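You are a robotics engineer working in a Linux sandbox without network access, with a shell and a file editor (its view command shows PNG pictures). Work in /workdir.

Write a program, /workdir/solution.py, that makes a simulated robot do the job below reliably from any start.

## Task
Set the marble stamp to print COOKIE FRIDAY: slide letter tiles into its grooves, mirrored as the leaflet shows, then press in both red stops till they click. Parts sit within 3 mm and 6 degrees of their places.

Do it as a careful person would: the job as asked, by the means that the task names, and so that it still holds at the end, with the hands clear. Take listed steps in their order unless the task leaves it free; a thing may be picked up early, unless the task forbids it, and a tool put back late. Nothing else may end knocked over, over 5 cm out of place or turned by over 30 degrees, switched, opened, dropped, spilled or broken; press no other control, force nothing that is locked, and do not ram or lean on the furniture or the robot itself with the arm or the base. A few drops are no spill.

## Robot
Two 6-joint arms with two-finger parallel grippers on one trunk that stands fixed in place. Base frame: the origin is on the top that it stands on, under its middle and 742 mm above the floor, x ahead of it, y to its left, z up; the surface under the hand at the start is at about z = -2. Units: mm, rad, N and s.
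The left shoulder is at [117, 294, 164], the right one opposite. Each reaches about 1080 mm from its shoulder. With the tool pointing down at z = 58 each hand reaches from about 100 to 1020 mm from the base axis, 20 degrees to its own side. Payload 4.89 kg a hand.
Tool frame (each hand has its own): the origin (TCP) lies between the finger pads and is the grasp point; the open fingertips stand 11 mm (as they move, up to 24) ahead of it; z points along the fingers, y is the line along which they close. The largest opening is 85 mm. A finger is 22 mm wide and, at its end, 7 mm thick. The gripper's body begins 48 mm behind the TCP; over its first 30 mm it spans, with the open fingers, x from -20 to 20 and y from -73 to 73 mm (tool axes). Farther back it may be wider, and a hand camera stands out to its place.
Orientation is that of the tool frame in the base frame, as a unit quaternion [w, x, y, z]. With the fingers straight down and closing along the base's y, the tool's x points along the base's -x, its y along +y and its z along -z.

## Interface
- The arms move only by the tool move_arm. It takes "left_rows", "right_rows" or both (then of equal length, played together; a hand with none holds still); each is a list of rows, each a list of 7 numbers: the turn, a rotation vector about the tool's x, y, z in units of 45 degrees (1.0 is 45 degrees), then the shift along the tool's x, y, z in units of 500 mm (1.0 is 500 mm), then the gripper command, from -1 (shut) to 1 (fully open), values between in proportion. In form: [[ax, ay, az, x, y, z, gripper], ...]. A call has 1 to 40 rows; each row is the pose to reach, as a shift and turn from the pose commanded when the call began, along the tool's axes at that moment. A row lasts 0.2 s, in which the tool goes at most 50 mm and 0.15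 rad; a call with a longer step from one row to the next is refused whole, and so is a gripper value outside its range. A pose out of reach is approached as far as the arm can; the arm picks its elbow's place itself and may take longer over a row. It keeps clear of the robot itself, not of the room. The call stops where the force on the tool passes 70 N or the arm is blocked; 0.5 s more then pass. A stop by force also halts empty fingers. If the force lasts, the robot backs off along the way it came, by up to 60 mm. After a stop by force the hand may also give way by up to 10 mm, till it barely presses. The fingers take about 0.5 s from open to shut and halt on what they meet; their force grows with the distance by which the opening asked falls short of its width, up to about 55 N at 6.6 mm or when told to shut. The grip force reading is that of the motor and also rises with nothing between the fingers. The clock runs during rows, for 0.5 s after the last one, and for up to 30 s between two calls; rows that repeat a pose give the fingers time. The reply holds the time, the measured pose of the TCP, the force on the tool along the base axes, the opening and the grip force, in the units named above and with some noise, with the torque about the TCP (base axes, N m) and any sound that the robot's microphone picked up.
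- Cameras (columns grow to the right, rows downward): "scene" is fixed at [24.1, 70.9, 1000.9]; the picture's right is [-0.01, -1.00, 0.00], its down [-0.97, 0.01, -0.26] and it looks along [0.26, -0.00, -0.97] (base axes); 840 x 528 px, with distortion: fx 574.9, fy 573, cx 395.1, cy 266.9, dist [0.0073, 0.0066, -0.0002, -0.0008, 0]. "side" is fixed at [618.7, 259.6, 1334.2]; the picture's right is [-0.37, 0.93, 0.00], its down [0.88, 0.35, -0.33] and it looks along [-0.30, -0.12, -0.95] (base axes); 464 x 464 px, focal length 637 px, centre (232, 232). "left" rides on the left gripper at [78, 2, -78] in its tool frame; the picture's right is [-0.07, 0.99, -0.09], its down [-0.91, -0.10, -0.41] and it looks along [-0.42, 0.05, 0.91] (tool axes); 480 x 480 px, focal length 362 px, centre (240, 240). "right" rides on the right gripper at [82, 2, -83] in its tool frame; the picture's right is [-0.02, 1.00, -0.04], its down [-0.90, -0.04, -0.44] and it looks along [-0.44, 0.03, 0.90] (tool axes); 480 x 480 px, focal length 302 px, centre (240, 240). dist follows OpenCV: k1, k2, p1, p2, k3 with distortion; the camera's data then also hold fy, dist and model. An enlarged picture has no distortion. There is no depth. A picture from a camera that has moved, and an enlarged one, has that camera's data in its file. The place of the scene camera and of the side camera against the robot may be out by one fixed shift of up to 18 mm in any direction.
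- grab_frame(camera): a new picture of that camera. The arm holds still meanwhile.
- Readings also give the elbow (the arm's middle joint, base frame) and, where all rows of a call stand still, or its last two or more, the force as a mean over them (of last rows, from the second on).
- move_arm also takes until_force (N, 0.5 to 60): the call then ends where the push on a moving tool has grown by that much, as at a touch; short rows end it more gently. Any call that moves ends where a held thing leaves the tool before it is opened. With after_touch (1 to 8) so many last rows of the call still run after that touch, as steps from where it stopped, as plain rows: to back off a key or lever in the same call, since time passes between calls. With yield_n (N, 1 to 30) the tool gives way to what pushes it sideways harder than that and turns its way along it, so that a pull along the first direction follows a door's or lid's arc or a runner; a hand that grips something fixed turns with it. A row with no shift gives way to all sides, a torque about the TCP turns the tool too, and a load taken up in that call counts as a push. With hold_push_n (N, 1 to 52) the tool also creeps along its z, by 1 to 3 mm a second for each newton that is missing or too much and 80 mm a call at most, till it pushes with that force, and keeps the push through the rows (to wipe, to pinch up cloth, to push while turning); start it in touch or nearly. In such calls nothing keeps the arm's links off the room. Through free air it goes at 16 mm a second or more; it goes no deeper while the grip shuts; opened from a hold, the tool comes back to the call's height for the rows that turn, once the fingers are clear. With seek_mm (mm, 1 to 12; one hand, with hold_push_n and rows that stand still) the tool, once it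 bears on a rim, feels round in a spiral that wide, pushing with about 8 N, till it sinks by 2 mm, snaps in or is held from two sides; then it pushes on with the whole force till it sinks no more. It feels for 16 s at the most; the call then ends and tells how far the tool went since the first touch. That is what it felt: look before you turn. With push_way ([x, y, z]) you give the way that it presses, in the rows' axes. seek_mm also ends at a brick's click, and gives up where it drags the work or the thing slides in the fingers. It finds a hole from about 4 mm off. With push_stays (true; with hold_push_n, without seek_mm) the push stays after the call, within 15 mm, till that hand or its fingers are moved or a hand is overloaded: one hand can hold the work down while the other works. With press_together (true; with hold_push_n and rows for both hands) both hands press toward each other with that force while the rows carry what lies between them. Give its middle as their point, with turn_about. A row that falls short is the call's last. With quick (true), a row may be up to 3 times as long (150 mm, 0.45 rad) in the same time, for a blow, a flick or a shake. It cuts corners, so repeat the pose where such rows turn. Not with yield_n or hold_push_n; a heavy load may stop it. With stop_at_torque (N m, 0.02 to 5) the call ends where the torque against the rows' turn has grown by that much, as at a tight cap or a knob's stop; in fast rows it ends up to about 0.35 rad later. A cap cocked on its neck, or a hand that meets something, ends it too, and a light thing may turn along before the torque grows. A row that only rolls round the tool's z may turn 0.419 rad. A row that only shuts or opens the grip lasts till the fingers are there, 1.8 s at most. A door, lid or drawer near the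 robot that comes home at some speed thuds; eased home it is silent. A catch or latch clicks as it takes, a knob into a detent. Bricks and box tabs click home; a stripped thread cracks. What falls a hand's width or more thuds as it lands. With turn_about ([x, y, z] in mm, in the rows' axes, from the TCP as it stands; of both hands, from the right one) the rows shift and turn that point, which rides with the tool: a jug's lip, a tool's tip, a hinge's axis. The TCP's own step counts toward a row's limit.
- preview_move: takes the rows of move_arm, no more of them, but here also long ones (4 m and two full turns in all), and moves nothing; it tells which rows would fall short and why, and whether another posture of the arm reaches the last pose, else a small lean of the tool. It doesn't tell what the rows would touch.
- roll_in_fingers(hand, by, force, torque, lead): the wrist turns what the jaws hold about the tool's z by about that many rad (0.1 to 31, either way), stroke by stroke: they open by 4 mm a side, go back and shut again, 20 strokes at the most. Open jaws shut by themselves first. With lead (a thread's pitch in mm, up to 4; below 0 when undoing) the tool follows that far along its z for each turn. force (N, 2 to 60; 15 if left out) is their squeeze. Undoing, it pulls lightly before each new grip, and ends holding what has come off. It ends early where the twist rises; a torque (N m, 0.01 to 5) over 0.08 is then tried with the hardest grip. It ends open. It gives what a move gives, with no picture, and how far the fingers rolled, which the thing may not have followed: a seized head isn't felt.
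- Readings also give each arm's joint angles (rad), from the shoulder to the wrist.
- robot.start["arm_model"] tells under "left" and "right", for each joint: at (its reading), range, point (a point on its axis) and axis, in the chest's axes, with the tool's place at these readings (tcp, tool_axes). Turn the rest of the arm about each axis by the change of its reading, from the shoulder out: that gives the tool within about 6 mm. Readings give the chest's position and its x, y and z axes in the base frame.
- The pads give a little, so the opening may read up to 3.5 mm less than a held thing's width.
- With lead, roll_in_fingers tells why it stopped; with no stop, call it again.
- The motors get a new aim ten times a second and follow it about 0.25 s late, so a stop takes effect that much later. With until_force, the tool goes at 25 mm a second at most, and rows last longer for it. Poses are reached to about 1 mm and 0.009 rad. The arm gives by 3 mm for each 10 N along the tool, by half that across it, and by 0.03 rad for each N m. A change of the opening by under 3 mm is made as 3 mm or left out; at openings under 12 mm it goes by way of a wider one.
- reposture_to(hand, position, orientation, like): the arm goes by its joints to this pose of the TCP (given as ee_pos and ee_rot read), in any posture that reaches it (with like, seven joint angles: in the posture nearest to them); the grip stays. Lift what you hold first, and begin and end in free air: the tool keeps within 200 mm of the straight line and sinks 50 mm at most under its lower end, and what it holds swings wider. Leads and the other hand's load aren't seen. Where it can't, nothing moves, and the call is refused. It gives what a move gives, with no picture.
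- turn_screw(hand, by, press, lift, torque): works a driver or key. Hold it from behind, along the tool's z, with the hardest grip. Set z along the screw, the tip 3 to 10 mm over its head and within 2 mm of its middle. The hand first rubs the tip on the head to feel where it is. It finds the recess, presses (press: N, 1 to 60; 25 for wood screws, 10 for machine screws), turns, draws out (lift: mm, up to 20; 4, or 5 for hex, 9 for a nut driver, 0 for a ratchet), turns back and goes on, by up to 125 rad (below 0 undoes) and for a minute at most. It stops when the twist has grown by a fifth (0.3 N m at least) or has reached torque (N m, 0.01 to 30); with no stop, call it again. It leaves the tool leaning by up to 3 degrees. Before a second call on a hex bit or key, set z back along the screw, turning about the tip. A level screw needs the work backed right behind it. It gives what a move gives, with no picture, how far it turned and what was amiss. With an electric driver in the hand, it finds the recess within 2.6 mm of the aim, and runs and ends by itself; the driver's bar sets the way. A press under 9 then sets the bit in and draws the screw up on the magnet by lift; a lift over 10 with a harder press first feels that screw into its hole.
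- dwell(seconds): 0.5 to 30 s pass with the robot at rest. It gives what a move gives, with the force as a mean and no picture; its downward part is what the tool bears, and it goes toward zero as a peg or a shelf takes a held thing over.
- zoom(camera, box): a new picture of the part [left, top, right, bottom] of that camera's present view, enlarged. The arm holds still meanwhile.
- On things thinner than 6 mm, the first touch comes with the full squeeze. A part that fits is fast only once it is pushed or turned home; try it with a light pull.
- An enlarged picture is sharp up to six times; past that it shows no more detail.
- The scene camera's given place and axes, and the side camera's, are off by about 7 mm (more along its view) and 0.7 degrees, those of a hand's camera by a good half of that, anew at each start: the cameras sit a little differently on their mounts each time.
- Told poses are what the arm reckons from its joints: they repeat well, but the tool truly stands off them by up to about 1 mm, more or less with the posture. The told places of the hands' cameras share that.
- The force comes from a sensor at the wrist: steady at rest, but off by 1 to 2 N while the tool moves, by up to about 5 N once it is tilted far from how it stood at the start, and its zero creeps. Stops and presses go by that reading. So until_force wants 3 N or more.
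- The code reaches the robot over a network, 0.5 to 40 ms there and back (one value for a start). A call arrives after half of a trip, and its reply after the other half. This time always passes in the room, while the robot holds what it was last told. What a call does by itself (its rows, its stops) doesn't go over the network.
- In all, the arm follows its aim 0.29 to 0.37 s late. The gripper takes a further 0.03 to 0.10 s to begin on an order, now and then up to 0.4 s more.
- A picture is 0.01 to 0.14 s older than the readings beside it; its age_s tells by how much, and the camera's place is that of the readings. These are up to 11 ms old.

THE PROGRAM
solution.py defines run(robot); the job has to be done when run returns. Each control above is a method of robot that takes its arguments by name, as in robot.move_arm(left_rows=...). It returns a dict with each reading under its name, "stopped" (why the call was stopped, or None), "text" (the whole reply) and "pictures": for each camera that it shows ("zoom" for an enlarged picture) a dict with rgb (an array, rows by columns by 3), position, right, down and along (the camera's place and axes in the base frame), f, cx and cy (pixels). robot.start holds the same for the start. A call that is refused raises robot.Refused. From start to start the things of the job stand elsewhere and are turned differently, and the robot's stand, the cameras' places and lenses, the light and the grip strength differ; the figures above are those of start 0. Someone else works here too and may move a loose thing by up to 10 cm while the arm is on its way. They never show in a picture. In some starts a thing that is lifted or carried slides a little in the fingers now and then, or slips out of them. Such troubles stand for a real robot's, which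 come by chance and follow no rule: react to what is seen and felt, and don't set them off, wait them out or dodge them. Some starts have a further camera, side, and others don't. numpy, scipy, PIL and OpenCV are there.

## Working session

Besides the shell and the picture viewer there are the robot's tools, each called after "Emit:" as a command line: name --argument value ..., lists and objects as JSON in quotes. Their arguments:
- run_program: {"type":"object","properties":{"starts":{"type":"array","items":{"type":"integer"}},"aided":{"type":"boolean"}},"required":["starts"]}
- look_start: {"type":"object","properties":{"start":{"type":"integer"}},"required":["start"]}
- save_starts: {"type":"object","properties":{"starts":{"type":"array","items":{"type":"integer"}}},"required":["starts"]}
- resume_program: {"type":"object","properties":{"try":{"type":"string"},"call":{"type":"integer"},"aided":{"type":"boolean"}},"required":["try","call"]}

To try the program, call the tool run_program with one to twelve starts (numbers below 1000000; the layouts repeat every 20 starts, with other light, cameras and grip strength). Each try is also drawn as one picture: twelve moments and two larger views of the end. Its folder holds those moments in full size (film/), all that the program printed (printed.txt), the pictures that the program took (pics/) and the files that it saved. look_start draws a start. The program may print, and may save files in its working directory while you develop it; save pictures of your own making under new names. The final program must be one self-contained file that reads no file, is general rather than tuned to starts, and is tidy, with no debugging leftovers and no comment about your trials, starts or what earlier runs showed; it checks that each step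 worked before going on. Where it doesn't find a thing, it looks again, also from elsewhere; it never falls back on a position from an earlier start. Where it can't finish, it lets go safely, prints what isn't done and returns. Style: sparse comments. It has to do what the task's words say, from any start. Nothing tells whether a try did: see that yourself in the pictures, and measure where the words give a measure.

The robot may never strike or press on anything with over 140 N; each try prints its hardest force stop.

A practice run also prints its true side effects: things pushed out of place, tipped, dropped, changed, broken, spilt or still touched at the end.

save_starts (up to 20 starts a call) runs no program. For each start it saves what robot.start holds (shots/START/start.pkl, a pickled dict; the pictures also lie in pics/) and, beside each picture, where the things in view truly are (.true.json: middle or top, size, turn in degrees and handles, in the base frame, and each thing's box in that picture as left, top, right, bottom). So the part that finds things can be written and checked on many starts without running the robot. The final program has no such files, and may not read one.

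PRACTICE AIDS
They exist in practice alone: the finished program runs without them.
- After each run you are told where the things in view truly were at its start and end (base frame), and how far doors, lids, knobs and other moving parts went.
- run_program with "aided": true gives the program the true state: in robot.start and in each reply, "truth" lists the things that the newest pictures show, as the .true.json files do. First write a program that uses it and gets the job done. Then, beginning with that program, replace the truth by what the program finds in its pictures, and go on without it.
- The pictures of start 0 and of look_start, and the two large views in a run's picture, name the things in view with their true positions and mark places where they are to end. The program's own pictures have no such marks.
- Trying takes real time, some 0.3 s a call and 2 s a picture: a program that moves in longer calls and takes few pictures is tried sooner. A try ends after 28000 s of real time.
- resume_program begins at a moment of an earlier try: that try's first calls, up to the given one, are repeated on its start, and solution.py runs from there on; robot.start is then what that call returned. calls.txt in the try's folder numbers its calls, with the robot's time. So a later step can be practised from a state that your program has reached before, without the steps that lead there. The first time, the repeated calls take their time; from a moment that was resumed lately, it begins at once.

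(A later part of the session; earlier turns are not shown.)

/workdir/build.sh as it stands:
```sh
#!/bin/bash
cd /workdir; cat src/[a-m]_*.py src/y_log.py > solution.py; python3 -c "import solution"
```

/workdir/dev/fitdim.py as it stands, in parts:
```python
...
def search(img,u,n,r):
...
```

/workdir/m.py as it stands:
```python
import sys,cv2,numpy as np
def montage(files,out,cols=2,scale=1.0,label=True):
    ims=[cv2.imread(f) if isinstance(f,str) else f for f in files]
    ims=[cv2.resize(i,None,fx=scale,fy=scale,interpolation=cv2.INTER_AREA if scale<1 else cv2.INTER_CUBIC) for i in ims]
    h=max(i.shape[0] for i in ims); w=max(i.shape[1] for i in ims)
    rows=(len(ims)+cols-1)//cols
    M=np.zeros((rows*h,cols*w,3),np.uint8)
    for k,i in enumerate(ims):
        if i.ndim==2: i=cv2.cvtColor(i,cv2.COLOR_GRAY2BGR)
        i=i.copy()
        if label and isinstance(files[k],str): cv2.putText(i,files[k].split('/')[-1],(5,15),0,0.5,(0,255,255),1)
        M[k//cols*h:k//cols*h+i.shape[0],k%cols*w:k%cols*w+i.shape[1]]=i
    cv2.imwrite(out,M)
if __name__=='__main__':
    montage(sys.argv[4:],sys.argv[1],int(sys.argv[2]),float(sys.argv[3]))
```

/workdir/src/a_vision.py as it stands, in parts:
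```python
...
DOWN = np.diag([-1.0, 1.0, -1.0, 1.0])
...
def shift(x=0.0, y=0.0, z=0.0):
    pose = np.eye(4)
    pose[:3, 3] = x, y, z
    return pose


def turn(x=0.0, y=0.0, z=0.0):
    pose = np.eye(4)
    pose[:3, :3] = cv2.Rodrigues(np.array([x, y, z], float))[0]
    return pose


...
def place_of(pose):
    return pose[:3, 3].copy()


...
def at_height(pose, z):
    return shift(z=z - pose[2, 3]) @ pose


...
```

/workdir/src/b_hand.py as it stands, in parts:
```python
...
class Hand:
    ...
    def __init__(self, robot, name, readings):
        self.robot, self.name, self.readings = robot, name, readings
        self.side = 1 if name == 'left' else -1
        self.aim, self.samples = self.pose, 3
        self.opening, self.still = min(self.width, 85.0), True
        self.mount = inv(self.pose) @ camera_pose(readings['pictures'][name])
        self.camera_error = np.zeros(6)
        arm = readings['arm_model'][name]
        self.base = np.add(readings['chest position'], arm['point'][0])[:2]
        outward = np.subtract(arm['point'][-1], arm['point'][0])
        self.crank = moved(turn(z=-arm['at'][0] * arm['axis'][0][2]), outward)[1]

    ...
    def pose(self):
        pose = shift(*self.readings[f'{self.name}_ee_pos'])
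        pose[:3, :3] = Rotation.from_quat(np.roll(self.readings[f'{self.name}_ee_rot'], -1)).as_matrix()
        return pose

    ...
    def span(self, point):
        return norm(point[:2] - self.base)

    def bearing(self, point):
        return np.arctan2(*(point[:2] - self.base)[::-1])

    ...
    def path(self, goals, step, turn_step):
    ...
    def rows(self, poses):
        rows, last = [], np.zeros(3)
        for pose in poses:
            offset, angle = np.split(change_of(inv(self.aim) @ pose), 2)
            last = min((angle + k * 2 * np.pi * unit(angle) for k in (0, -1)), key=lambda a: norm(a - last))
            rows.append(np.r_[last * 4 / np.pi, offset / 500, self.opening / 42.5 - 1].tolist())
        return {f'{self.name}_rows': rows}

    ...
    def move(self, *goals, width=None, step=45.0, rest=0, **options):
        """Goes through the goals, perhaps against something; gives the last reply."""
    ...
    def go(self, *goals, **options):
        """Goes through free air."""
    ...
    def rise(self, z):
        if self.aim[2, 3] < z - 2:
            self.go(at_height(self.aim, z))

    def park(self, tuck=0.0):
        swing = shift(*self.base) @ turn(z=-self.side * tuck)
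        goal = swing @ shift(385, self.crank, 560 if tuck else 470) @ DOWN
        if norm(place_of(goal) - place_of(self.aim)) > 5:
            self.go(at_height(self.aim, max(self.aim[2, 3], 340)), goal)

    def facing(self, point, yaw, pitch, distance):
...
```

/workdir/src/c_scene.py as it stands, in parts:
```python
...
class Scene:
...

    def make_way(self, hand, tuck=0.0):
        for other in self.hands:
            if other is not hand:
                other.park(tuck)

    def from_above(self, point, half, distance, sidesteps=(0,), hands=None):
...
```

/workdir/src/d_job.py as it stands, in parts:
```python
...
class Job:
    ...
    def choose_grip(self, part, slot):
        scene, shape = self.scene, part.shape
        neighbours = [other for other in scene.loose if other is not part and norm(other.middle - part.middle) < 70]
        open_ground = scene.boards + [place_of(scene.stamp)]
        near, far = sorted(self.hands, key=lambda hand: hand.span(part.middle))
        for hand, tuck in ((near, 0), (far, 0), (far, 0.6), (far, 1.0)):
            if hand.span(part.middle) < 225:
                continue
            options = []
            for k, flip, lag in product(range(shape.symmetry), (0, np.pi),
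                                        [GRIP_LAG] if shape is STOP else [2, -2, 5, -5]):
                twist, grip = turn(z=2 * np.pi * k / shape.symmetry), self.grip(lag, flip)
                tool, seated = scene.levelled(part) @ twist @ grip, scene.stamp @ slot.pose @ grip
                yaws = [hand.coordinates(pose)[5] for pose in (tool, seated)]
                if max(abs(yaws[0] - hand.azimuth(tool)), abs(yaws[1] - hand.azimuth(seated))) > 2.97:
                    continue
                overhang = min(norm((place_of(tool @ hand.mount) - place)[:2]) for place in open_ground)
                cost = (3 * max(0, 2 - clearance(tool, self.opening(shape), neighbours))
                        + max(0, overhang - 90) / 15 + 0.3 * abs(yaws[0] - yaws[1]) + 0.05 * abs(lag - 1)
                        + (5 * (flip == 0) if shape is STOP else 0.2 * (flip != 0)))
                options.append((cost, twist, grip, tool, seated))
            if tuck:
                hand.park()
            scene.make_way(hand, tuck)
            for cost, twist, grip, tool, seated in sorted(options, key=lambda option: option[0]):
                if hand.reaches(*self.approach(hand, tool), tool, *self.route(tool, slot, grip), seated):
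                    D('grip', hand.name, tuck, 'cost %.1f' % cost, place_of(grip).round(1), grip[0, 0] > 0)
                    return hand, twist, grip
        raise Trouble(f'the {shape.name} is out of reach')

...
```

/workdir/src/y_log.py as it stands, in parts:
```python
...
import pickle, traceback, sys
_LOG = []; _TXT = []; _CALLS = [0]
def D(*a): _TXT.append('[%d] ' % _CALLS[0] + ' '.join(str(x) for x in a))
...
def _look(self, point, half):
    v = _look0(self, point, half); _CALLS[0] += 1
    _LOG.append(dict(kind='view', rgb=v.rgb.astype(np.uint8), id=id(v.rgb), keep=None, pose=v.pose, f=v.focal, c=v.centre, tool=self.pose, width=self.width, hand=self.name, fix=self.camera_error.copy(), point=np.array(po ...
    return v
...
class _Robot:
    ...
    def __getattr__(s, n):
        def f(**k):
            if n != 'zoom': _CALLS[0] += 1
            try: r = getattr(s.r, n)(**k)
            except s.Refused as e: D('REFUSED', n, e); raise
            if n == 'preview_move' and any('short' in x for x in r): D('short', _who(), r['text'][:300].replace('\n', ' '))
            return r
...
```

View /workdir/start0/pics/000_scene.png

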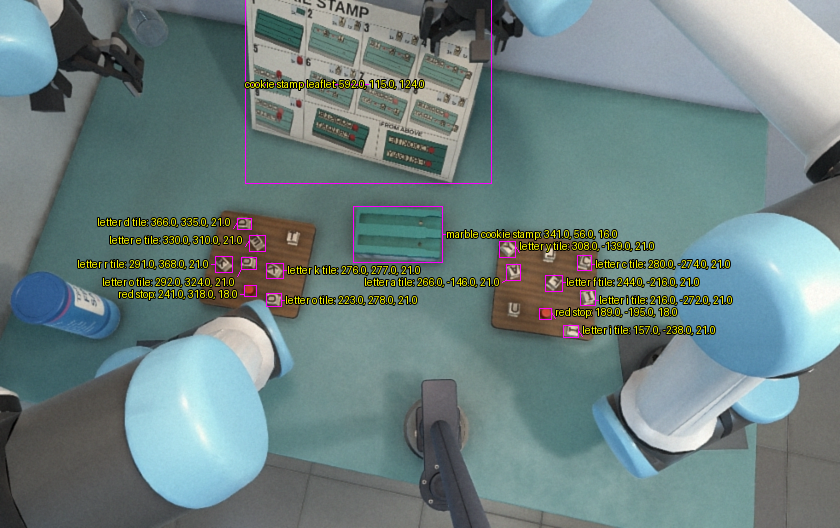

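View /workdir/runs/012_start0/film.png

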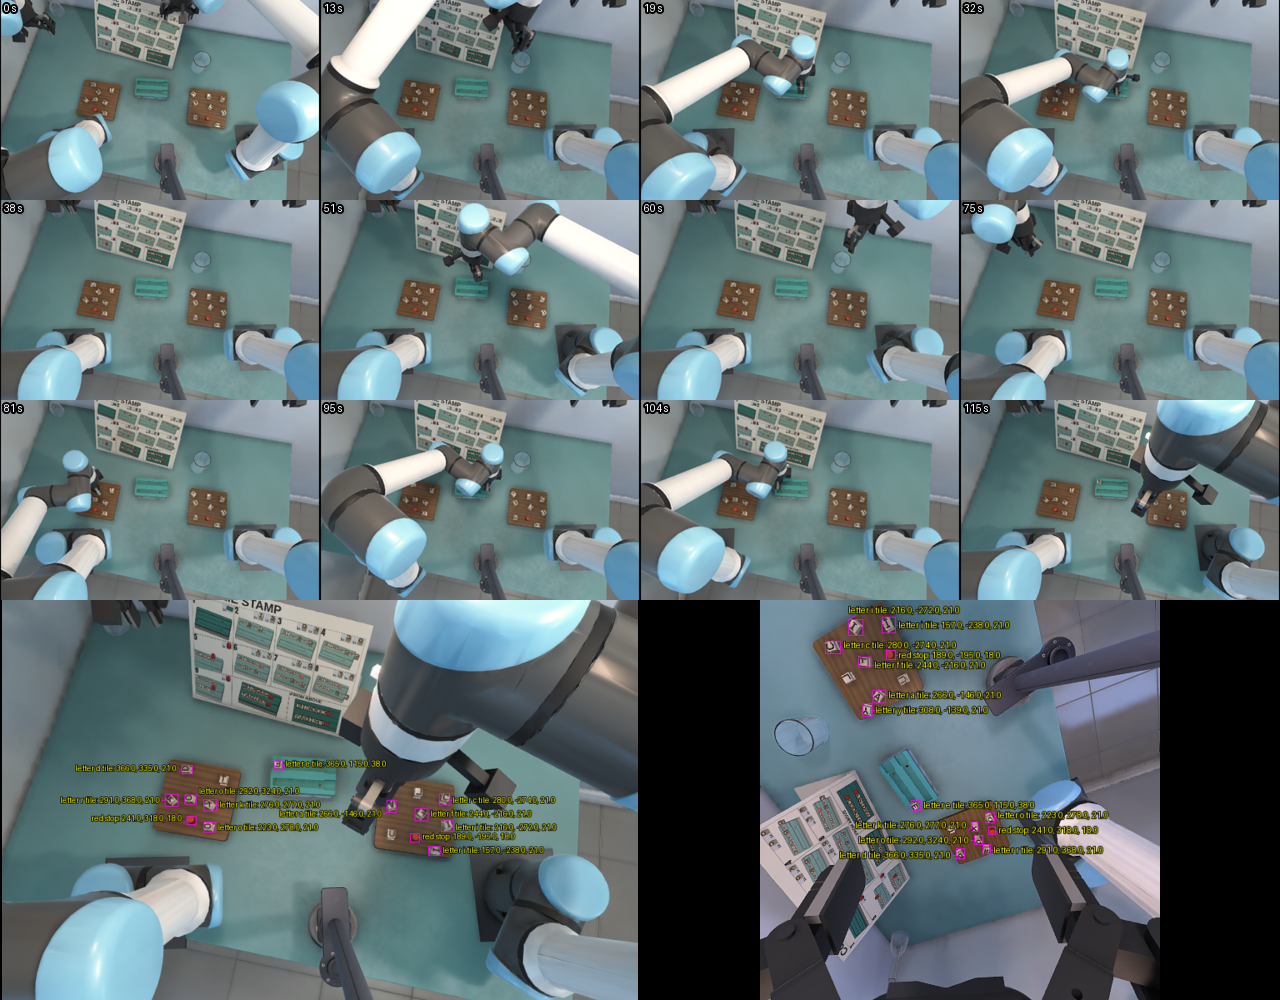

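```bash
cd /workdir && cat src/a_vision.py src/b_hand.py > solution.py && cat >> solution.py <<'E'

def run(robot):
    import re
    rd=dict(robot.start); L,R=[Hand(robot,n,rd) for n in ('left','right')]
    out=open('out.txt','w')
    def P(*a): print(*a,file=out); out.flush()
    for h in (L,R): h.rise(340)
    for h in (L,R): h.park(); h.move(width=25)
    why={}
    def test(h,*goals):
        try: r=robot.preview_move(**h.rows(h.path(goals,200,.7)))
        except robot.Refused as e: return '!'
        k=h.name+' hand would fall short'
        if k not in r: return '.'
        t=re.search(r'\(row \d+: ([^;]*)',r['text']).group(1)
        return why.setdefault(t,chr(97+len(why)))
    pts=[(101,-271),(155,-286),(216,-272),(157,-238),(236,-422),(221,-387),(193,-366)]
    R.go(shift(380,-200,250)@turn(z=.3)@DOWN)
    for p in pts:
        P('own',p,round(R.span(np.array(p))))
        for yaw in range(0,360,30):
            s=''
            for pitch in (-.6,-.4,-.2,0,.2,.4,.6,.8):
                T=shift(*p,22)@turn(z=R.bearing(np.array(p))+np.radians(yaw))@DOWN@turn(y=pitch)@shift(z=-24)
                s+=test(R,shift(z=80)@T,T)
            P('  ',yaw,s)
    for az,rad,z in ((0.3,385,600),(0.5,300,650),(0.8,200,650),(1.2,150,650),(1.5,130,650),(.6,150,690),(0.4,600,430)):
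        try:
            R.go(at_height(R.aim,max(R.aim[2,3],430)),shift(*R.base)@turn(z=az)@shift(rad,R.crank,z)@DOWN)
        except Trouble as e: P('park failed',az,rad,z,e,R.pose[:3,3]); continue
        P('park',az,rad,z,rd['right_joint angles'],rd['right_elbow'])
        for p in pts:
            s=''
            for up in (40,140):
                for yaw in (-140,-50,40,130):
                    T=shift(*p,46)@turn(z=np.radians(yaw-65))@DOWN
                    s+=test(L,shift(300,-150,46+up)@turn(z=np.radians(yaw-65))@DOWN,shift(z=up)@T,T)
                s+=' '
            P('  ',p,s)
    P(why)
E
```

```text
(no output)
```

Emit:
run_program --starts '[3]' --aided true

```text
start 3: the program ran to its end; ended at 30 s after 1078 calls; force stops 0; side effects: none; picture: runs/013_start3/film.png
truly, at the start (base frame, mm): letter e tile middle [257.0, 231.0, 20.0], turned 120.0 degrees; letter i tile middle [221.0, -295.0, 20.0], turned -127.0 degrees; letter k tile middle [101.0, -271.0, 20.0], turned -24.0 degrees; letter o tile middle [334.0, 279.0, 20.0], turned -50.0 degrees; letter o tile middle [155.0, -286.0, 20.0], turned 57.0 degrees; letter c tile middle [220.0, -160.0, 20.0], turned 29.0 degrees; letter y tile middle [246.0, -200.0, 20.0], turned 164.0 degrees; letter a tile middle [310.0, 213.0, 20.0], turned 138.0 degrees; letter d tile middle [344.0, 359.0, 20.0], turned -112.0 degrees; letter i tile middle [297.0, 305.0, 20.0], turned 87.0 degrees; letter r tile middle [166.0, -240.0, 20.0], turned 4.0 degrees; letter f tile middle [281.0, 365.0, 20.0], turned 156.0 degrees; red stop middle [235.0, 278.0, 17.0], turned -81.0 degrees; red stop middle [136.0, -205.0, 17.0], turned -154.0 degrees; cookie stamp leaflet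 middle [505.0, -64.0, 130.0], turned -96.0 degrees; washing-up liquid middle [499.0, 256.0, 109.0], turned -169.0 degrees
truly, at the end (base frame, mm): letter e tile middle [257.0, 231.0, 20.0], turned 120.0 degrees; letter i tile middle [221.0, -295.0, 20.0], turned -127.0 degrees; letter k tile middle [101.0, -271.0, 20.0], turned -24.0 degrees; letter o tile middle [334.0, 279.0, 20.0], turned -50.0 degrees; letter o tile middle [155.0, -286.0, 20.0], turned 57.0 degrees; letter c tile middle [220.0, -160.0, 20.0], turned 29.0 degrees; letter y tile middle [246.0, -200.0, 20.0], turned 164.0 degrees; letter a tile middle [310.0, 213.0, 20.0], turned 138.0 degrees; letter d tile middle [344.0, 359.0, 20.0], turned -112.0 degrees; letter i tile middle [297.0, 305.0, 20.0], turned 87.0 degrees; letter r tile middle [166.0, -240.0, 20.0], turned 4.0 degrees; letter f tile middle [281.0, 365.0, 20.0], turned 156.0 degrees; red stop middle [235.0, 278.0, 17.0], turned -81.0 degrees; red stop middle [136.0, -205.0, 17.0], turned -154.0 degrees; cookie stamp leaflet middle [505.0, -64.0, 130.0], turned -96.0 degrees; washing-up liquid middle [499.0, 256.0, 109.0], turned -169.0 degrees
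```

```bash
cd /workdir && python3 - <<'E'
t=open('runs/013_start3/out.txt').read().split('\n')
i=0
while t[i].startswith('own'):
    print(t[i],' | '.join(x.strip() for x in t[i+1:i+13])); i+=13
print('\n'.join(t[i:]))
E
```

```text
own (101, -271) 154 0 aaaaa... | 30 aaaaa... | 60 aaaaaa.. | 90 aaaaaaaa | 120 aaaaaaaa | 150 ..aaaaaa | 180 ..aaaaaa | 210 ..aaaaaa | 240 .aaaaaaa | 270 aaaaaaaa | 300 aaaaaaaa | 330 aaaaaa..
own (155, -286) 164 0 aaaaa... | 30 aaaaa... | 60 aaaaaa.. | 90 aaaaaaaa | 120 bbaaaaaa | 150 ..aaaaaa | 180 ..aaaaaa | 210 ..aaaaaa | 240 .aaaaaaa | 270 aaaaaaaa | 300 aaaaaaa. | 330 aaaaaa..
own (216, -272) 215 0 aaaa.... | 30 aaaa.... | 60 aaaa.... | 90 ...aaaa. | 120 ...aaaaa | 150 ...aaaaa | 180 ...aaaaa | 210 ...aaaaa | 240 ...aaaaa | 270 aaaa.... | 300 aaaa.... | 330 aaaa....
own (157, -238) 206 0 aaaa.... | 30 aaaa.... | 60 aaaa.... | 90 aaaaaaa. | 120 ...aaaaa | 150 ...aaaaa | 180 ...aaaaa | 210 ...aaaaa | 240 ...aaaaa | 270 aaaaaaaa | 300 aaaaa... | 330 aaaa....
own (236, -422) 176 0 aaaa.... | 30 aaaaa... | 60 aaaaa... | 90 aaaaaaaa | 120 ..aaaaaa | 150 ...aaaaa | 180 ...aaaaa | 210 ..aaaaaa | 240 ..aaaaaa | 270 aaaaaaaa | 300 aaaaaa.. | 330 aaaaa...
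own (221, -387) 164 0 aaaa.... | 30 aaaaa... | 60 aaaaaa.. | 90 aaaaaaaa | 120 bbaaaaaa | 150 ..aaaaaa | 180 ...aaaaa | 210 ..aaaaaa | 240 .aaaaaaa | 270 aaaaaaaa | 300 aaaaaaa. | 330 aaaaaa..
own (193, -366) 144 0 aaaaa... | 30 aaaaa... | 60 aaaaaa.. | 90 aaaaaaaa | 120 aaaaaaaa | 150 ..aaaaaa | 180 ..aaaaaa | 210 ..aaaaaa | 240 .aaaaaaa | 270 aaaaaaaa | 300 aaaaaaaa | 330 aaaaaa..
park 0.3 385 600 [0.3, -0.035, 0.0, 0.906, 0.871, 1.574, -0.002] [42.9, -417.9, 589.0]
   (101, -271) cccc cccc 
   (155, -286) cccc cccc 
   (216, -272) .... .... 
   (157, -238) .... .... 
   (236, -422) .... .... 
   (221, -387) .... .... 
   (193, -366) ..c. ..c. 
park 0.5 300 650 [0.496, -0.11, 0.0, 0.787, 0.679, 1.567, -0.007] [16.0, -436.0, 586.0]
   (101, -271) cccc cccc 
   (155, -286) ..cc ..cc 
   (216, -272) .... .... 
   (157, -238) .... .... 
   (236, -422) .... .... 
   (221, -387) .... .... 
   (193, -366) .... .... 
park 0.8 200 650 [0.805, -0.297, 0.0, 0.904, 0.611, 1.574, 0.003] [-31.0, -505.1, 570.0]
   (101, -271) ...c c.cc 
   (155, -286) ...c ...c 
   (216, -272) .... .... 
   (157, -238) .... .... 
   (236, -422) .... .... 
   (221, -387) .... .... 
   (193, -366) .... .... 
park 1.2 150 650 [1.204, -0.375, 0.0, 0.932, 0.553, 1.574, 0.003] [-2.0, -563.0, 559.0]
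   (101, -271) ...c ...c 
   (155, -286) ...c ...c 
   (216, -272) .... .... 
   (157, -238) .... .... 
   (236, -422) .... .... 
   (221, -387) .... .... 
   (193, -366) .... .... 
park 1.5 130 650 [1.494, -0.408, 0.0, 0.941, 0.531, 1.569, -0.007] [39.9, -587.9, 554.0]
   (101, -271) ...c ...c 
   (155, -286) ...c ...c 
   (216, -272) .... .... 
   (157, -238) .... .... 
   (236, -422) .... .... 
   (221, -387) .... .... 
   (193, -366) .... .... 
park 0.6 150 690 [0.592, -0.265, 0.0, 0.688, 0.421, 1.567, -0.01] [-36.0, -475.8, 573.9]
   (101, -271) cccc cccc 
   (155, -286) ...c ...c 
   (216, -272) .... .... 
   (157, -238) .... .... 
   (236, -422) .... .... 
   (221, -387) .... .... 
   (193, -366) .... .... 
park 0.4 600 430 [0.4, 0.291, 0.0, 1.019, 1.309, 1.574, -0.002] [169.8, -366.1, 571.0]
   (101, -271) cccc cccc 
   (155, -286) ..cc cccc 
   (216, -272) .... .... 
   (157, -238) .... cccc 
   (236, -422) .... .... 
   (221, -387) .... .... 
   (193, -366) .... cccc 
{"the arm would meet the robot's body": 'a', 'joint 6 at its end (1 is at the shoulder)': 'b', 'the arm would meet the other arm': 'c'}
```

```bash
cd /workdir && python3 - <<'E'
import re
def sub(f,a,b):
    t=open(f).read(); assert t.count(a)==1,(f,a,t.count(a)); open(f,'w').write(t.replace(a,b))
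sub('src/b_hand.py','''    def park(self, tuck=0.0):
        swing = shift(*self.base) @ turn(z=-self.side * tuck)
        goal = swing @ shift(385, self.crank, 560 if tuck else 470) @ DOWN
        if norm(place_of(goal) - place_of(self.aim)) > 5:
            self.go(at_height(self.aim, max(self.aim[2, 3], 340)), goal)
''','''    def park(self):
        rest = shift(*self.base) @ shift(385, self.crank, 470) @ DOWN
        if norm(place_of(rest) - place_of(self.aim)) > 5:
            self.go(at_height(self.aim, max(self.aim[2, 3], 340)), rest)
        self.folded = False

    def fold(self):
        """Turns the shoulder away, so that the other hand can work right by this arm's foot."""
        if not self.folded:
            self.park()
            self.folded = True
            self.go(shift(*self.base) @ turn(z=-1.2 * self.side) @ shift(150, self.crank, 650) @ DOWN)
''')
sub('src/b_hand.py','''self.opening, self.still = min(self.width, 85.0), True''','''self.opening, self.still, self.folded = min(self.width, 85.0), True, False''')
sub('src/c_scene.py','''    def make_way(self, hand, tuck=0.0):
        for other in self.hands:
            if other is not hand:
                other.park(tuck)
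''','''    def make_way(self, hand):
        for other in self.hands:
            if other is not hand and not other.folded:
                other.park()
        if hand.folded:
            hand.park()
''')
sub('src/d_job.py','''        for hand, tuck in ((near, 0), (far, 0), (far, 0.6), (far, 1.0)):
            if hand.span(part.middle) < 225:
                continue
''','''        for hand in (near, far) if near.span(part.middle) > 228 else (far,):
''')
sub('src/d_job.py','''            if tuck:
                hand.park()
            scene.make_way(hand, tuck)
''','''            scene.make_way(hand)
            if hand is far:
                near.fold()
''')
sub('src/d_job.py',"hand.name, tuck, 'cost","hand.name, 'cost")
sub('src/y_log.py','''            if n == 'preview_move' and''','''            if n == 'zoom': _TRUTH[_CALLS[0] + 1] = r.get('truth')
            if n == 'preview_move' and''')
sub('src/y_log.py','_CALLS = [0]','_CALLS = [0]; _TRUTH = {}')
sub('src/y_log.py','call=_CALLS[0]))','call=_CALLS[0], truth=_TRUTH.get(_CALLS[0])))')
E
cat > dev/ed.py <<'E'
def sub(f,a,b):
    f='/workdir/src/'+f; t=open(f).read(); assert t.count(a)==1,(f,a,t.count(a)); open(f,'w').write(t.replace(a,b))
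E
./build.sh; nproc; free -g | head -2; df -h . | tail -1
```

```text
2
               total        used        free      shared  buff/cache   available
Mem:               3           0           3           0           0           3
/dev/vda        252G  1.9G   80G   3% /
```

Emit:
run_program --starts '[0,3,13,8]' --aided true

```text
start 0: the program ran to its end; ended at 566 s after 373 calls; force stops 0; side effects: none; picture: runs/014_start0/film.png
truly, at the start (base frame, mm): letter e tile middle [330.0, 310.0, 21.0], turned -54.0 degrees; letter i tile middle [157.0, -238.0, 21.0], turned -11.0 degrees; letter k tile middle [276.0, 277.0, 21.0], turned -33.0 degrees; letter o tile middle [292.0, 324.0, 21.0], turned -6.0 degrees; letter o tile middle [223.0, 278.0, 21.0], turned 172.0 degrees; letter c tile middle [280.0, -274.0, 21.0], turned 71.0 degrees; letter y tile middle [308.0, -139.0, 21.0], turned -47.0 degrees; letter a tile middle [266.0, -146.0, 21.0], turned 105.0 degrees; letter d tile middle [366.0, 335.0, 21.0], turned 178.0 degrees; letter i tile middle [216.0, -272.0, 21.0], turned 104.0 degrees; letter r tile middle [291.0, 368.0, 21.0], turned -44.0 degrees; letter f tile middle [244.0, -216.0, 21.0], turned -131.0 degrees; red stop middle [241.0, 318.0, 18.0], turned -83.0 degrees; red stop middle [189.0, -195.0, 18.0], turned -103.0 degrees; cookie stamp leaflet middle [592.0, 115.0, 124.0], turned -108.0 degrees; tumbler middle [454.0, -179.0, 44.0], turned 32.0 degrees
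truly, at the end (base frame, mm): letter e tile middle [365.0, 115.0, 38.0], turned -95.0 degrees; letter i tile middle [364.0, 99.0, 38.0], turned 85.0 degrees; letter k tile middle [363.0, 82.0, 38.0], turned -95.0 degrees; letter o tile middle [361.0, 66.0, 38.0], turned -95.0 degrees; letter o tile middle [360.0, 49.0, 38.0], turned 85.0 degrees; letter c tile middle [359.0, 33.0, 38.0], turned -95.0 degrees; letter y tile middle [325.0, 119.0, 38.0], turned -95.0 degrees; letter a tile middle [324.0, 102.0, 38.0], turned -95.0 degrees; letter d tile middle [323.0, 86.0, 38.0], turned -95.0 degrees; letter i tile middle [321.0, 69.0, 38.0], turned 85.0 degrees; letter r tile middle [320.0, 53.0, 38.0], turned -95.0 degrees; letter f tile middle [318.0, 36.0, 38.0], turned -95.0 degrees; red stop middle [357.0, 15.0, 35.0], turned -104.0 degrees; red stop middle [316.0, 18.0, 35.0], turned -123.0 degrees
[129] TROUBLE confirm<pick the tile O is no longer there

start 3: the program ran to its end; ended at 586 s after 381 calls; force stops 0; side effects: none; picture: runs/014_start3/film.png
truly, at the start (base frame, mm): letter e tile middle [257.0, 231.0, 20.0], turned 120.0 degrees; letter i tile middle [221.0, -295.0, 20.0], turned -127.0 degrees; letter k tile middle [101.0, -271.0, 20.0], turned -24.0 degrees; letter o tile middle [334.0, 279.0, 20.0], turned -50.0 degrees; letter o tile middle [155.0, -286.0, 20.0], turned 57.0 degrees; letter c tile middle [220.0, -160.0, 20.0], turned 29.0 degrees; letter y tile middle [246.0, -200.0, 20.0], turned 164.0 degrees; letter a tile middle [310.0, 213.0, 20.0], turned 138.0 degrees; letter d tile middle [344.0, 359.0, 20.0], turned -112.0 degrees; letter i tile middle [297.0, 305.0, 20.0], turned 87.0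 degrees; letter r tile middle [166.0, -240.0, 20.0], turned 4.0 degrees; letter f tile middle [281.0, 365.0, 20.0], turned 156.0 degrees; red stop middle [235.0, 278.0, 17.0], turned -81.0 degrees; red stop middle [136.0, -205.0, 17.0], turned -154.0 degrees; cookie stamp leaflet middle [505.0, -64.0, 130.0], turned -96.0 degrees; washing-up liquid middle [499.0, 256.0, 109.0], turned -169.0 degrees
truly, at the end (base frame, mm): letter e tile middle [278.0, 123.0, 38.0], turned -63.0 degrees; letter i tile middle [262.0, 56.0, 38.0], turned -63.0 degrees; letter k tile middle [294.0, 92.0, 38.0], turned -63.0 degrees; letter o tile middle [301.0, 76.0, 38.0], turned -63.0 degrees; letter o tile middle [309.0, 60.0, 38.0], turned 117.0 degrees; letter c tile middle [318.0, 44.0, 38.0], turned -63.0 degrees; letter y tile middle [239.0, 104.0, 38.0], turned -63.0 degrees; letter a tile middle [247.0, 88.0, 38.0], turned -63.0 degrees; letter d tile middle [255.0, 72.0, 38.0], turned -63.0 degrees; letter i tile middle [285.0, 107.0, 38.0], turned 117.0 degrees; letter r tile middle [270.0, 40.0, 38.0], turned -63.0 degrees; letter f tile middle [279.0, 25.0, 38.0], turned -63.0 degrees; red stop middle [326.0, 27.0, 35.0], turned -103.0 degrees; red stop middle [287.0, 7.0, 35.0], turned -128.0 degrees; washing-up liquid middle [499.0, 256.0, 109.0], turned -169.0 degrees

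start 13: the program ran to its end; ended at 273 s after 198 calls; force stops 0; side effects: none; picture: runs/014_start13/film.png
truly, at the start (base frame, mm): letter e tile middle [262.0, 333.0, 20.0], turned -82.0 degrees; letter i tile middle [236.0, 422.0, 20.0], turned 23.0 degrees; letter k tile middle [301.0, -53.0, 20.0], turned -102.0 degrees; letter o tile middle [393.0, -84.0, 20.0], turned 142.0 degrees; letter o tile middle [347.0, -168.0, 20.0], turned 20.0 degrees; letter c tile middle [321.0, -116.0, 20.0], turned 34.0 degrees; letter y tile middle [279.0, 467.0, 20.0], turned 140.0 degrees; letter a tile middle [221.0, 387.0, 20.0], turned -128.0 degrees; letter d tile middle [342.0, -47.0, 20.0], turned -71.0 degrees; letter i tile middle [303.0, 351.0, 20.0], turned 77.0 degrees; letter r tile middle [221.0, 300.0, 20.0], turned 168.0 degrees; letter f tile middle [305.0, -184.0, 20.0], turned 144.0 degrees; red stop middle [275.0, -151.0, 17.0], turned -46.0 degrees; red stop middle [193.0, 366.0, 17.0], turned -169.0 degrees; cookie stamp leaflet middle [553.0, 135.0, 130.0], turned -79.0 degrees; marble cookie stamp middle [316.0, 161.0, 15.0], turned -82.0 degrees
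truly, at the end (base frame, mm): letter e tile middle [330.0, 231.0, 38.0], turned -81.0 degrees; letter i tile middle [236.0, 422.0, 20.0], turned 23.0 degrees; letter k tile middle [334.0, 196.0, 38.0], turned -81.0 degrees; letter o tile middle [338.0, 178.0, 38.0], turned 99.0 degrees; letter o tile middle [341.0, 160.0, 38.0], turned -81.0 degrees; letter c tile middle [344.0, 143.0, 38.0], turned -81.0 degrees; letter y tile middle [279.0, 467.0, 20.0], turned 140.0 degrees; letter a tile middle [221.0, 387.0, 20.0], turned -128.0 degrees; letter d tile middle [342.0, -47.0, 20.0], turned -71.0 degrees; letter i tile middle [332.0, 213.0, 38.0], turned 99.0 degrees; letter r tile middle [221.0, 300.0, 20.0], turned 168.0 degrees; letter f tile middle [305.0, -184.0, 20.0], turned 144.0 degrees; red stop middle [275.0, -151.0, 17.0], turned -46.0 degrees; red stop middle [193.0, 366.0, 17.0], turned -169.0 degrees; marble cookie stamp middle [318.0, 162.0, 15.0], turned -81.0 degrees; cookie stamp leaflet middle [553.0, 135.0, 130.0], turned -79.0 degrees
Not done: the tile Y is out of reach
[198] TROUBLE choose_grip<pick the tile Y is out of reach

start 8: the program ran to its end; ended at 476 s after 302 calls; force stops 0; side effects: none; picture: runs/014_start8/film.png
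truly, at the start (base frame, mm): letter e tile middle [345.0, -330.0, 20.0], turned -126.0 degrees; letter i tile middle [270.0, -283.0, 20.0], turned -98.0 degrees; letter k tile middle [248.0, -353.0, 20.0], turned -150.0 degrees; letter o tile middle [266.0, 264.0, 20.0], turned 112.0 degrees; letter o tile middle [286.0, -215.0, 20.0], turned -167.0 degrees; letter c tile middle [311.0, 247.0, 20.0], turned 43.0 degrees; letter y tile middle [340.0, -227.0, 20.0], turned 147.0 degrees; letter a tile middle [273.0, 179.0, 20.0], turned -143.0 degrees; letter d tile middle [319.0, 327.0, 20.0], turned 62.0 degrees; letter i tile middle [228.0, 172.0, 20.0], turned -19.0 degrees; letter r tile middle [305.0, -324.0, 20.0], turned -31.0 degrees; letter f tile middle [254.0, 305.0, 20.0], turned -166.0 degrees; red stop middle [202.0, 239.0, 17.0], turned 100.0 degrees; red stop middle [226.0, -296.0, 17.0], turned -166.0 degrees; cookie stamp leaflet middle [561.0, 25.0, 129.0], turned -84.0 degrees; letter l tile middle [343.0, -278.0, 20.0], turned -81.0 degrees
truly, at the end (base frame, mm): letter e tile middle [322.0, 84.0, 39.0], turned -68.0 degrees; letter i tile middle [302.0, 17.0, 39.0], turned -68.0 degrees; letter k tile middle [336.0, 51.0, 39.0], turned -68.0 degrees; letter o tile middle [350.0, 17.0, 39.0], turned 112.0 degrees; letter o tile middle [343.0, 34.0, 39.0], turned 112.0 degrees; letter c tile middle [357.0, -1.0, 39.0], turned -68.0 degrees; letter y tile middle [280.0, 67.0, 39.0], turned -68.0 degrees; letter a tile middle [288.0, 51.0, 39.0], turned -68.0 degrees; letter d tile middle [295.0, 34.0, 39.0], turned -68.0 degrees; letter i tile middle [329.0, 68.0, 39.0], turned 112.0 degrees; letter r tile middle [309.0, 0.0, 39.0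], turned -68.0 degrees; letter f tile middle [238.0, 156.0, 20.0], turned -155.0 degrees; red stop middle [202.0, 239.0, 17.0], turned 100.0 degrees; red stop middle [226.0, -296.0, 17.0], turned -166.0 degrees; letter t tile middle [328.0, 195.0, 20.0], turned -83.0 degrees; marble cookie stamp middle [327.0, 14.0, 15.0], turned -68.0 degrees
Not done: the right hand did not get there (stopped in row 11 (right hand): the held thing left the tool; the commanded pose is now the measured one)
[302] TROUBLE carry<fill the right hand did not get there (stopped in row 11 (right hand): the held thing left the tool; the comma
```

```bash
cd /workdir; for s in 0 3 13 8; do echo == $s; grep -E "seat |\] grip|parts|TROUBLE" runs/014_start$s/trace.txt | cut -c1-110 | awk '{printf "%s | ", $0} /seat/{print ""}'; done; grep -A22 "fill red" runs/014_start0/trace.txt | cut -c1-200 | head -60; tail -4 runs/014_start13/trace.txt | cut -c1-300
```

```text
== 0
[61] parts ACDEFIIKLOORTUYpp [14.6, 15.2, 15.3, 15.0, 15.2, 14.9, 14.8, 14.7, 14.2, 14.3, 14.9, 14.5, 14.7, 15 | [62] grip left cost 0.3 [ 2.1  0.  34.1] False | [81] seat tile E 0.77 [ 1.42 -0.58  0.    0.    0.    0.02] | 
[83] grip left cost 0.6 [ 2.1  0.  34.1] False | [102] seat tile I 0.88 [ 0.93 -0.58  0.    0.    0.    0.01] | 
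[103] grip left cost 0.4 [ 2.1  0.  34.1] False | [122] seat tile K 0.83 [ 0.42 -0.58  0.    0.    0.    0.  ] | 
[126] grip right cost 0.7 [ 2.1  0.  34.1] True | [129] TROUBLE confirm<pick the tile O is no longer there | [133] grip left cost 0.5 [ 2.1  0.  34.1] False | [152] seat tile O 0.71 [ 0.09 -0.41  0.    0.    0.   -0.01] | 
[165] grip left cost 0.5 [ 2.1  0.  34.1] False | [184] seat tile O 0.72 [-0.07 -0.51  0.    0.    0.   -0.  ] | 
[186] grip right cost 1.3 [ 2.1  0.  34.1] True | [206] seat tile C 0.95 [-0.53 -0.03  0.    0.    0.    0.  ] | 
[207] grip right cost 2.9 [-2.1  0.  34.1] True | [226] seat tile Y 0.97 [-0.02  0.04  0.    0.    0.   -0.01] | 
[227] grip right cost 1.1 [ 2.1  0.  34.1] False | [247] seat tile A 0.92 [0.61 0.03 0.   0.   0.   0.01] | 
[249] grip left cost 0.7 [ 2.1  0.  34.1] True | [268] seat tile D 0.95 [-0.57  0.16  0.    0.    0.   -0.  ] | 
[270] grip left cost 0.1 [ 2.1  0.  34.1] False | [291] seat tile I 0.88 [ 0.05 -0.85  0.    0.    0.    0.01] | 
[292] grip left cost 0.5 [ 2.1  0.  34.1] True | [312] seat tile R 0.93 [-0.55  0.55  0.    0.    0.    0.  ] | 
[315] grip right cost 0.2 [ 2.1  0.  34.1] False | [334] seat tile F 0.89 [ 0.11  0.32  0.    0.    0.   -0.  ] | 
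[336] grip right cost 0.3 [ 4.2  0.  34.1] True | [354] seat red stop 0.89 [0.11 0.22 0.   0.   0.   0.07] | 
[355] grip right cost 0.3 [ 4.2  0.  34.1] True | [371] seat red stop 0.89 [2.02 0.   0.   0.   0.   0.07] | 
== 3
[61] parts ACDEFIIKLOORTUYpp [14.9, 14.4, 14.7, 15.0, 14.6, 14.6, 14.2, 14.8, 14.5, 14.9, 15.1, 15.3, 15.3, 14 | [62] grip left cost 1.2 [ 1.9  0.  31.7] True | [82] seat tile E 0.88 [0.01 0.45 0.   0.   0.   0.01] | 
[83] grip left cost 0.4 [ 4.9  0.  31.7] False | [107] seat tile I 0.92 [ 0.27 -0.68  0.    0.    0.   -0.  ] | 
[109] grip left cost 1.9 [ 1.9  0.  31.7] True | [129] seat tile K 0.95 [0.05 0.49 0.   0.   0.   0.01] | 
[130] grip left cost 0.1 [ 1.9  0.  31.7] False | [150] seat tile O 0.83 [ 0.04 -0.64  0.    0.    0.   -0.01] | 
[151] grip left cost 0.4 [ 1.9  0.  31.7] False | [170] seat tile O 0.87 [-0.1  -0.56  0.    0.    0.   -0.01] | 
[173] grip right cost 0.5 [ 1.9  0.  31.7] False | [192] seat tile C 0.92 [-0.43  0.24  0.    0.    0.    0.  ] | 
[193] grip right cost 0.9 [ 1.9  0.  31.7] True | [212] seat tile Y 0.95 [-0.12  0.42  0.    0.    0.    0.  ] | 
[214] grip left cost 1.1 [ 1.9  0.  31.7] True | [233] seat tile A 0.96 [-0.4   0.64  0.    0.    0.   -0.  ] | 
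[234] grip left cost 0.5 [ 1.9  0.  31.7] True | [253] seat tile D 0.93 [ 0.47  0.7   0.    0.    0.   -0.01] | 
[255] grip left cost 0.4 [ 1.9  0.  31.7] False | [275] seat tile I 0.94 [ 0.   -0.43  0.    0.    0.   -0.01] | 
[276] grip left cost 1.1 [ 4.9  0.  31.7] False | [295] seat tile R 0.85 [-0.29 -0.49  0.    0.    0.    0.  ] | 
[307] grip right cost 1.2 [ 1.9  0.  31.7] False | [327] seat tile F 0.88 [-0.28  0.39  0.    0.    0.    0.  ] | 
[328] grip right cost 0.2 [ 3.9  0.  31.7] True | [348] seat red stop 0.89 [-0.05  0.13  0.    0.    0.   -0.01] | 
[352] grip left cost 0.3 [ 3.9  0.  31.7] True | [379] seat red stop 0.89 [0.01 0.14 0.   0.   0.   0.04] | 
== 13
[64] parts ACDEFIIKLOORTUYpp [16.7, 16.2, 15.5, 16.6, 15.9, 15.3, 15.4, 15.1, 16.4, 15.6, 15.1, 16.2, 16.4, 15 | [67] grip right cost 0.1 [ 1.9  0.  31.4] False | [86] seat tile E 0.82 [-0.29  0.35  0.    0.    0.    0.01] | 
[89] grip left cost 0.4 [ 1.9  0.  31.4] False | [108] seat tile I 0.84 [ 0.41 -0.48 -0.    0.    0.   -0.01] | 
[110] grip right cost 0.4 [ 1.9  0.  31.4] True | [129] seat tile K 0.93 [-0.16 -0.45  0.    0.    0.   -0.  ] | 
[130] grip right cost 0.9 [ 1.9  0.  31.4] False | [149] seat tile O 0.87 [-0.06  0.38  0.    0.    0.    0.  ] | 
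[150] grip right cost 0.6 [ 1.9  0.  31.4] False | [169] seat tile O 0.86 [-0.25  0.21  0.    0.    0.   -0.  ] | 
[170] grip right cost 0.7 [ 1.9  0.  31.4] False | [189] seat tile C 0.90 [-0.43  0.65 -0.    0.    0.   -0.01] | 
[198] TROUBLE choose_grip<pick the tile Y is out of reach | == 8
[61] parts ACDEFIIKLOORTUYpp [16.0, 15.7, 15.9, 15.5, 16.3, 16.2, 16.0, 15.7, 14.5, 18.0, 18.9, 17.8, 17.9, 19 | [63] grip right cost 1.2 [-1.9  0.  31. ] True | [82] seat tile E 0.84 [ 0.05  0.37 -0.    0.    0.   -0.01] | 
[84] grip left cost 2.1 [ 1.9  0.  31. ] False | [104] seat tile I 0.94 [ 0.61 -0.08 -0.    0.    0.   -0.  ] | 
[106] grip left cost 0.5 [ 1.9  0.  31. ] False | [125] seat tile K 0.87 [ 0.2  -0.06 -0.    0.    0.   -0.  ] | 
[128] grip right cost 0.5 [ 1.9  0.  31. ] False | [147] seat tile O 0.84 [-0.19  0.63  0.    0.    0.   -0.01] | 
[149] grip left cost 0.3 [ 1.9  0.  31. ] True | [168] seat tile O 0.92 [-0.27  0.28 -0.    0.    0.   -0.01] | 
[169] grip left cost 0.6 [ 1.9  0.  31. ] False | [188] seat tile C 0.92 [ 0.88 -0.32 -0.    0.    0.   -0.  ] | 
[190] grip right cost 2.2 [-1.9  0.  31. ] True | [213] seat tile Y 0.94 [ 0.32 -0.1  -0.    0.    0.    0.  ] | 
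[215] grip left cost 0.4 [ 1.9  0.  31. ] False | [234] seat tile A 0.91 [ 0.36  0.51  0.    0.    0.   -0.  ] | 
[235] grip left cost 0.7 [ 1.9  0.  31. ] False | [254] seat tile D 0.88 [ 0.28  0.31 -0.    0.    0.   -0.  ] | 
[256] grip right cost 0.2 [ 1.9  0.  31. ] False | [275] seat tile I 0.94 [-0.29  0.17  0.    0.    0.    0.  ] | 
[276] grip right cost 0.2 [ 1.9  0.  31. ] False | [295] seat tile R 0.84 [-0.25  0.23  0.    0.    0.    0.  ] | 
[297] grip right cost 0.8 [ 1.9  0.  31. ] True | [302] TROUBLE carry<fill the right hand did not get there (stopped in row 11 (right hand): the held thing left | [334] === fill red stop
[335] mv l fold<choose_grip t 510.3 [-10.7 231.5 650. ] e [ 0.62  0.54 -0.2 ] [-10.  -0.   3.] F [0.2, -0.2, 0.0] M [0.04, 0.04, -0.03] w 23.5  
[336] grip right cost 0.3 [ 4.2  0.  34.1] True
[338] mv r pick<fill t 518.0 [241.2 314.4  71. ] e [ 0.08 -0.46  0.93] [3. 0. 1.] F [0.2, 0.1, 0.8] M [-0.03, 0.01, 0.0] w 23.5  
[339] fit 83 confirm<pick red stop sup 1.00 d [-0.23  0.1   0.31] [0. 0. 2.] -> [240.2 319.5  10.7] 16.6
[339] exam confirm<pick red stop 0.98 [240.23 319.52  10.74] yaw 16.62 s 0.9571 lean [0. 0.]
[340] mv r pick<fill t 520.2 [241.4 315.7  43.3] e [-0.08 -0.47  0.74] [ 2. -1.  4.] F [0.5, 0.5, 0.8] M [-0.07, 0.08, 0.02] w 23.5  
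[341] mv r close<pick t 521.5 [241.4 315.7  43.3] e [-0.08 -0.47  0.54] [ 2. -1.  4.] F [0.5, 0.4, 0.8] M [-0.05, 0.08, 0.01] w 15.7  
[342] mv r carry<fill t 526.8 [356.2   6.4  77.9] e [-0.08  0.05  0.29] [ 0.  0. -0.] F [0.3, 0.3, 0.5] M [-0.03, 0.04, 0.02] w 15.7  
[343] fit 84 carry<fill red stop sup 0.97 d [-0.35 -0.17  0.13] [ 0. -0. -0.] -> [356.4  10.8  45.1] -95.1
[344] fit 85 fit_stamp<track_stamp stamp sup 0.77 d [-1.52 -0.64  0.  ] [0.  0.  0.4] -> [339.7  58.2  33.8] -94.7
[345] mv r press_in<fill t 527.9 [356.4   9.6  73.9] e [0.28 0.57 0.02] [ 0.  0. -2.] F [0.8, 0.1, 0.6] M [-0.01, 0.11, 0.02] w 15.7  
[346] mv r press_in<fill t 529.6 [356.6  12.5  67.2] e [-0.08  0.33  0.43] [ 0.  0. -2.] F [0.4, -0.2, 0.5] M [0.02, 0.07, 0.02] w 15.7  
[347] mv r press_in<fill t 531.2 [356.6  12.5  62.4] e [-0.31 -0.05  0.34] [ 0.  0. -2.] F [0.5, 0.6, 0.6] M [0.01, 0.01, 0.01] w 15.7  
[348] mv r press_in<fill t 532.3 [356.6  12.5  59.6] e [-0.23 -0.26 -1.13] [ 3.  0. -2.] F [0.0, 0.4, 4.6] M [-0.05, 0.02, 0.01] w 15.7  
[349] mv r press_in<fill t 533.4 [356.6  12.5  57.7] e [-0.66 -0.62 -2.95] [ 1. -1. -2.] F [0.0, 0.1, 7.6] M [-0.03, 0.07, 0.02] w 15.7  
[350] mv r press_in<fill t 534.5 [356.6  12.5  55.7] e [-0.22 -0.16 -3.76] [ 3.  0. -2.] F [-2.0, -1.8, 10.6] M [-0.03, 0.04, 0.02] w 15.7  snap
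[351] mv r press_in<fill t 535.4 [356.6  12.5  60. ] e [-0.22 -0.16  0.55] [ 3.  0. -2.] F [0.4, 0.5, 0.5] M [-0.03, 0.0, 0.02] w 15.7  
[352] mv r press_in<fill t 536.7 [356.6  12.5  60. ] e [-0.22 -0.16  0.55] [ 3.  0. -2.] F [-0.1, 0.3, 0.2] M [-0.04, -0.02, 0.02] w 22.0  
[353] mv r press_in<fill t 538.1 [356.6  12.5 120. ] e [-0.3   0.15  0.45] [ 3.  0. -2.] F [1.1, 0.6, -0.2] M [-0.07, 0.14, 0.0] w 22.0  
[354] fit 86 fit_stamp<track_stamp stamp sup 0.67 d [ 0.27 -0.    0.  ] [ 0.   0.  -0.2] -> [339.7  57.9  33.8] -94.9
[354] fit 86 check<press_in red stop sup 1.00 d [0.66 0.19 0.  ] [0.  0.  3.9] -> [356.9  16.4  28.1] -91.0
[354] exam check<press_in red stop 0.89 [356.88  16.42  28.06] yaw -91.03 s 0.9571 lean [0. 0.]
[354] seat red stop 0.89 [0.11 0.22 0.   0.   0.   0.07]
[354] === fill red stop
[355] grip right cost 0.3 [ 4.2  0.  34.1] True
[356] mv r pick<fill t 541.6 [ 189.  -198.8   71. ] e [0.16 0.43 0.23] [ 2. -1.  2.] F [0.5, 0.4, 0.3] M [-0.04, 0.06, 0.02] w 22.0  
[357] fit 87 confirm<pick red stop sup 1.00 d [-0.24 -0.04 -0.09] [0.  0.  0.5] -> [ 187.8 -193.2   10.3] 15.4
[357] exam confirm<pick red stop 0.97 [ 187.84 -193.23   10.34] yaw 15.39 s 0.9571 lean [0. 0.]
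[358] mv r pick<fill t 543.8 [ 188.9 -197.1   42.9] e [-0.16 -0.15  0.24] [ 2. -4.  2.] F [0.2, 0.3, 0.6] M [-0.03, 0.04, 0.01] w 22.0  
[359] mv r close<pick t 545.0 [ 188.9 -197.1   42.9] e [-0.18 -0.05  0.24] [ 2. -4.  2.] F [0.5, 0.1, 0.4] M [-0.02, 0.07, 0.0] w 15.9  
[360] mv r carry<fill t 549.1 [315.2  11.3  77.9] e [ 0.05 -0.2   0.29] [ 1. -1.  1.] F [0.6, 0.3, 0.8] M [-0.03, 0.07, 0.01] w 15.9  
[361] fit 88 carry<fill red stop sup 0.94 d [-0.16 -0.25  0.11] [ 0. -0.  0.] -> [315.6  15.4  45.1] -94.9
[362] fit 89 fit_stamp<track_stamp stamp sup 0.72 d [-0.38  0.23  0.  ] [0.  0.  0.2] -> [340.   58.3  33.8] -94.7
[363] mv r press_in<fill t 550.2 [316.   13.3  73.9] e [-0.19  0.52  0.14] [ 2. -1.  4.] F [0.3, 0.6, 0.4] M [-0.07, 0.03, 0.0] w 15.9  
[364] mv r press_in<fill t 551.9 [316.2  16.1  67.2] e [-0.2  -0.34  0.84] [ 2. -1.  4.] F [0.3, 0.8, 0.2] M [-0.09, 0.06, 0.04] w 15.9  
[365] mv r press_in<fill t 553.6 [316.2  16.1  62.5] e [-0.49 -0.22  0.06] [ 0. -2.  4.] F [-0.9, 1.8, 0.8] M [0.0, 0.1, 0.03] w 15.9  
[366] mv r press_in<fill t 554.7 [316.2  16.1  59.6] e [-0.7  -0.3  -1.21] [ 2. -1.  4.] F [-0.6, 0.2, 4.2] M [0.08, 0.1, 0.0] w 15.9  
[367] mv r press_in<fill t 555.8 [316.2  16.1  57.7] e [-0.27  0.07 -1.93] [ 0. -2.  4.] F [-1.9, -1.1, 6.9] M [0.0, 0.1, 0.02] w 15.9  snap
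[368] mv r press_in<fill t 556.6 [316.2  16.1  60.1] e [-0.17  0.06  0.47] [ 2. -1.  4.] F [0.2, 0.8, 1.5] M [-0.04, 0.06, 0.01] w 15.9  
[369] mv r press_in<fill t 557.9 [316.2  16.1  60.1] e [-0.17  0.06  0.57] [ 2. -1.  4.] F [0.3, 0.4, 0.6] M [-0.06, 0.04, 0.0] w 22.3  
[370] mv r press_in<fill t 559.4 [316.2  16.1 120.1] e [-0.16  0.16  0.47] [ 2. -1.  4.] F [0.5, 0.2, 0.0] M [-0.03, 0.06, -0.01] w 22.3  
[371] fit 90 fit_stamp<track_stamp stamp sup 0.80 d [-0.74  0.4   0.  ] [ 0.   0.  -0.4] -> [340.4  59.   33.8] -95.1
[371] fit 90 check<press_in red stop sup 0.96 d [0.25 0.06 0.  ] [0.  0.  3.9] -> [316.3  19.3  28.1] -91.3
[371] exam check<press_in red stop 0.89 [316.33  19.27  28.06] yaw -91.29 s 0.9571 lean [0. 0.]
[371] seat red stop 0.89 [2.02 0.   0.   0.   0.   0.07]
[372] mv l park<work t 562.6 [444.9 285.9 470. ] e [0.1  0.14 0.4 ] [4. 6. 6.] F [-0.5, 0.1, -0.1] M [-0.02, -0.08, -0.02] w 23.5  
[373] mv r park<work t 566.5 [ 444.9 -286.   470. ] e [-0.5  -0.33  0.3 ] [ 2.  0. -2.] F [0.5, 1.0, 0.8] M [-0.15, 0.07, -0.02] w 22.3  
[196] short reaches<choose_grip right hand would fall short: row 3, 4, 6 (row 3: joint 3 at its end (1 is at the shoulder); short by 30.0 mm and 0.052 rad; another posture of the arm reaches the last pose)
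[197] short reaches<choose_grip right hand would fall short: row 3, 4, 5, 6 (row 3: joint 3 at its end (1 is at the shoulder); short by 31.0 mm and 0.07 rad; another posture of the arm reaches the last pose)
[198] short reaches<choose_grip right hand would fall short: row 3, 4, 5, 6 (row 3: joint 3 at its end (1 is at the shoulder); short by 33.0 mm and 0.07 rad; another posture of the arm reaches the last pose)
[198] TROUBLE choose_grip<pick the tile Y is out of reach
```

```bash
cd /workdir && OMP_NUM_THREADS=1 python3 dev/lg.py 14/3 check 5 0.62
```

```text
(no output)
```

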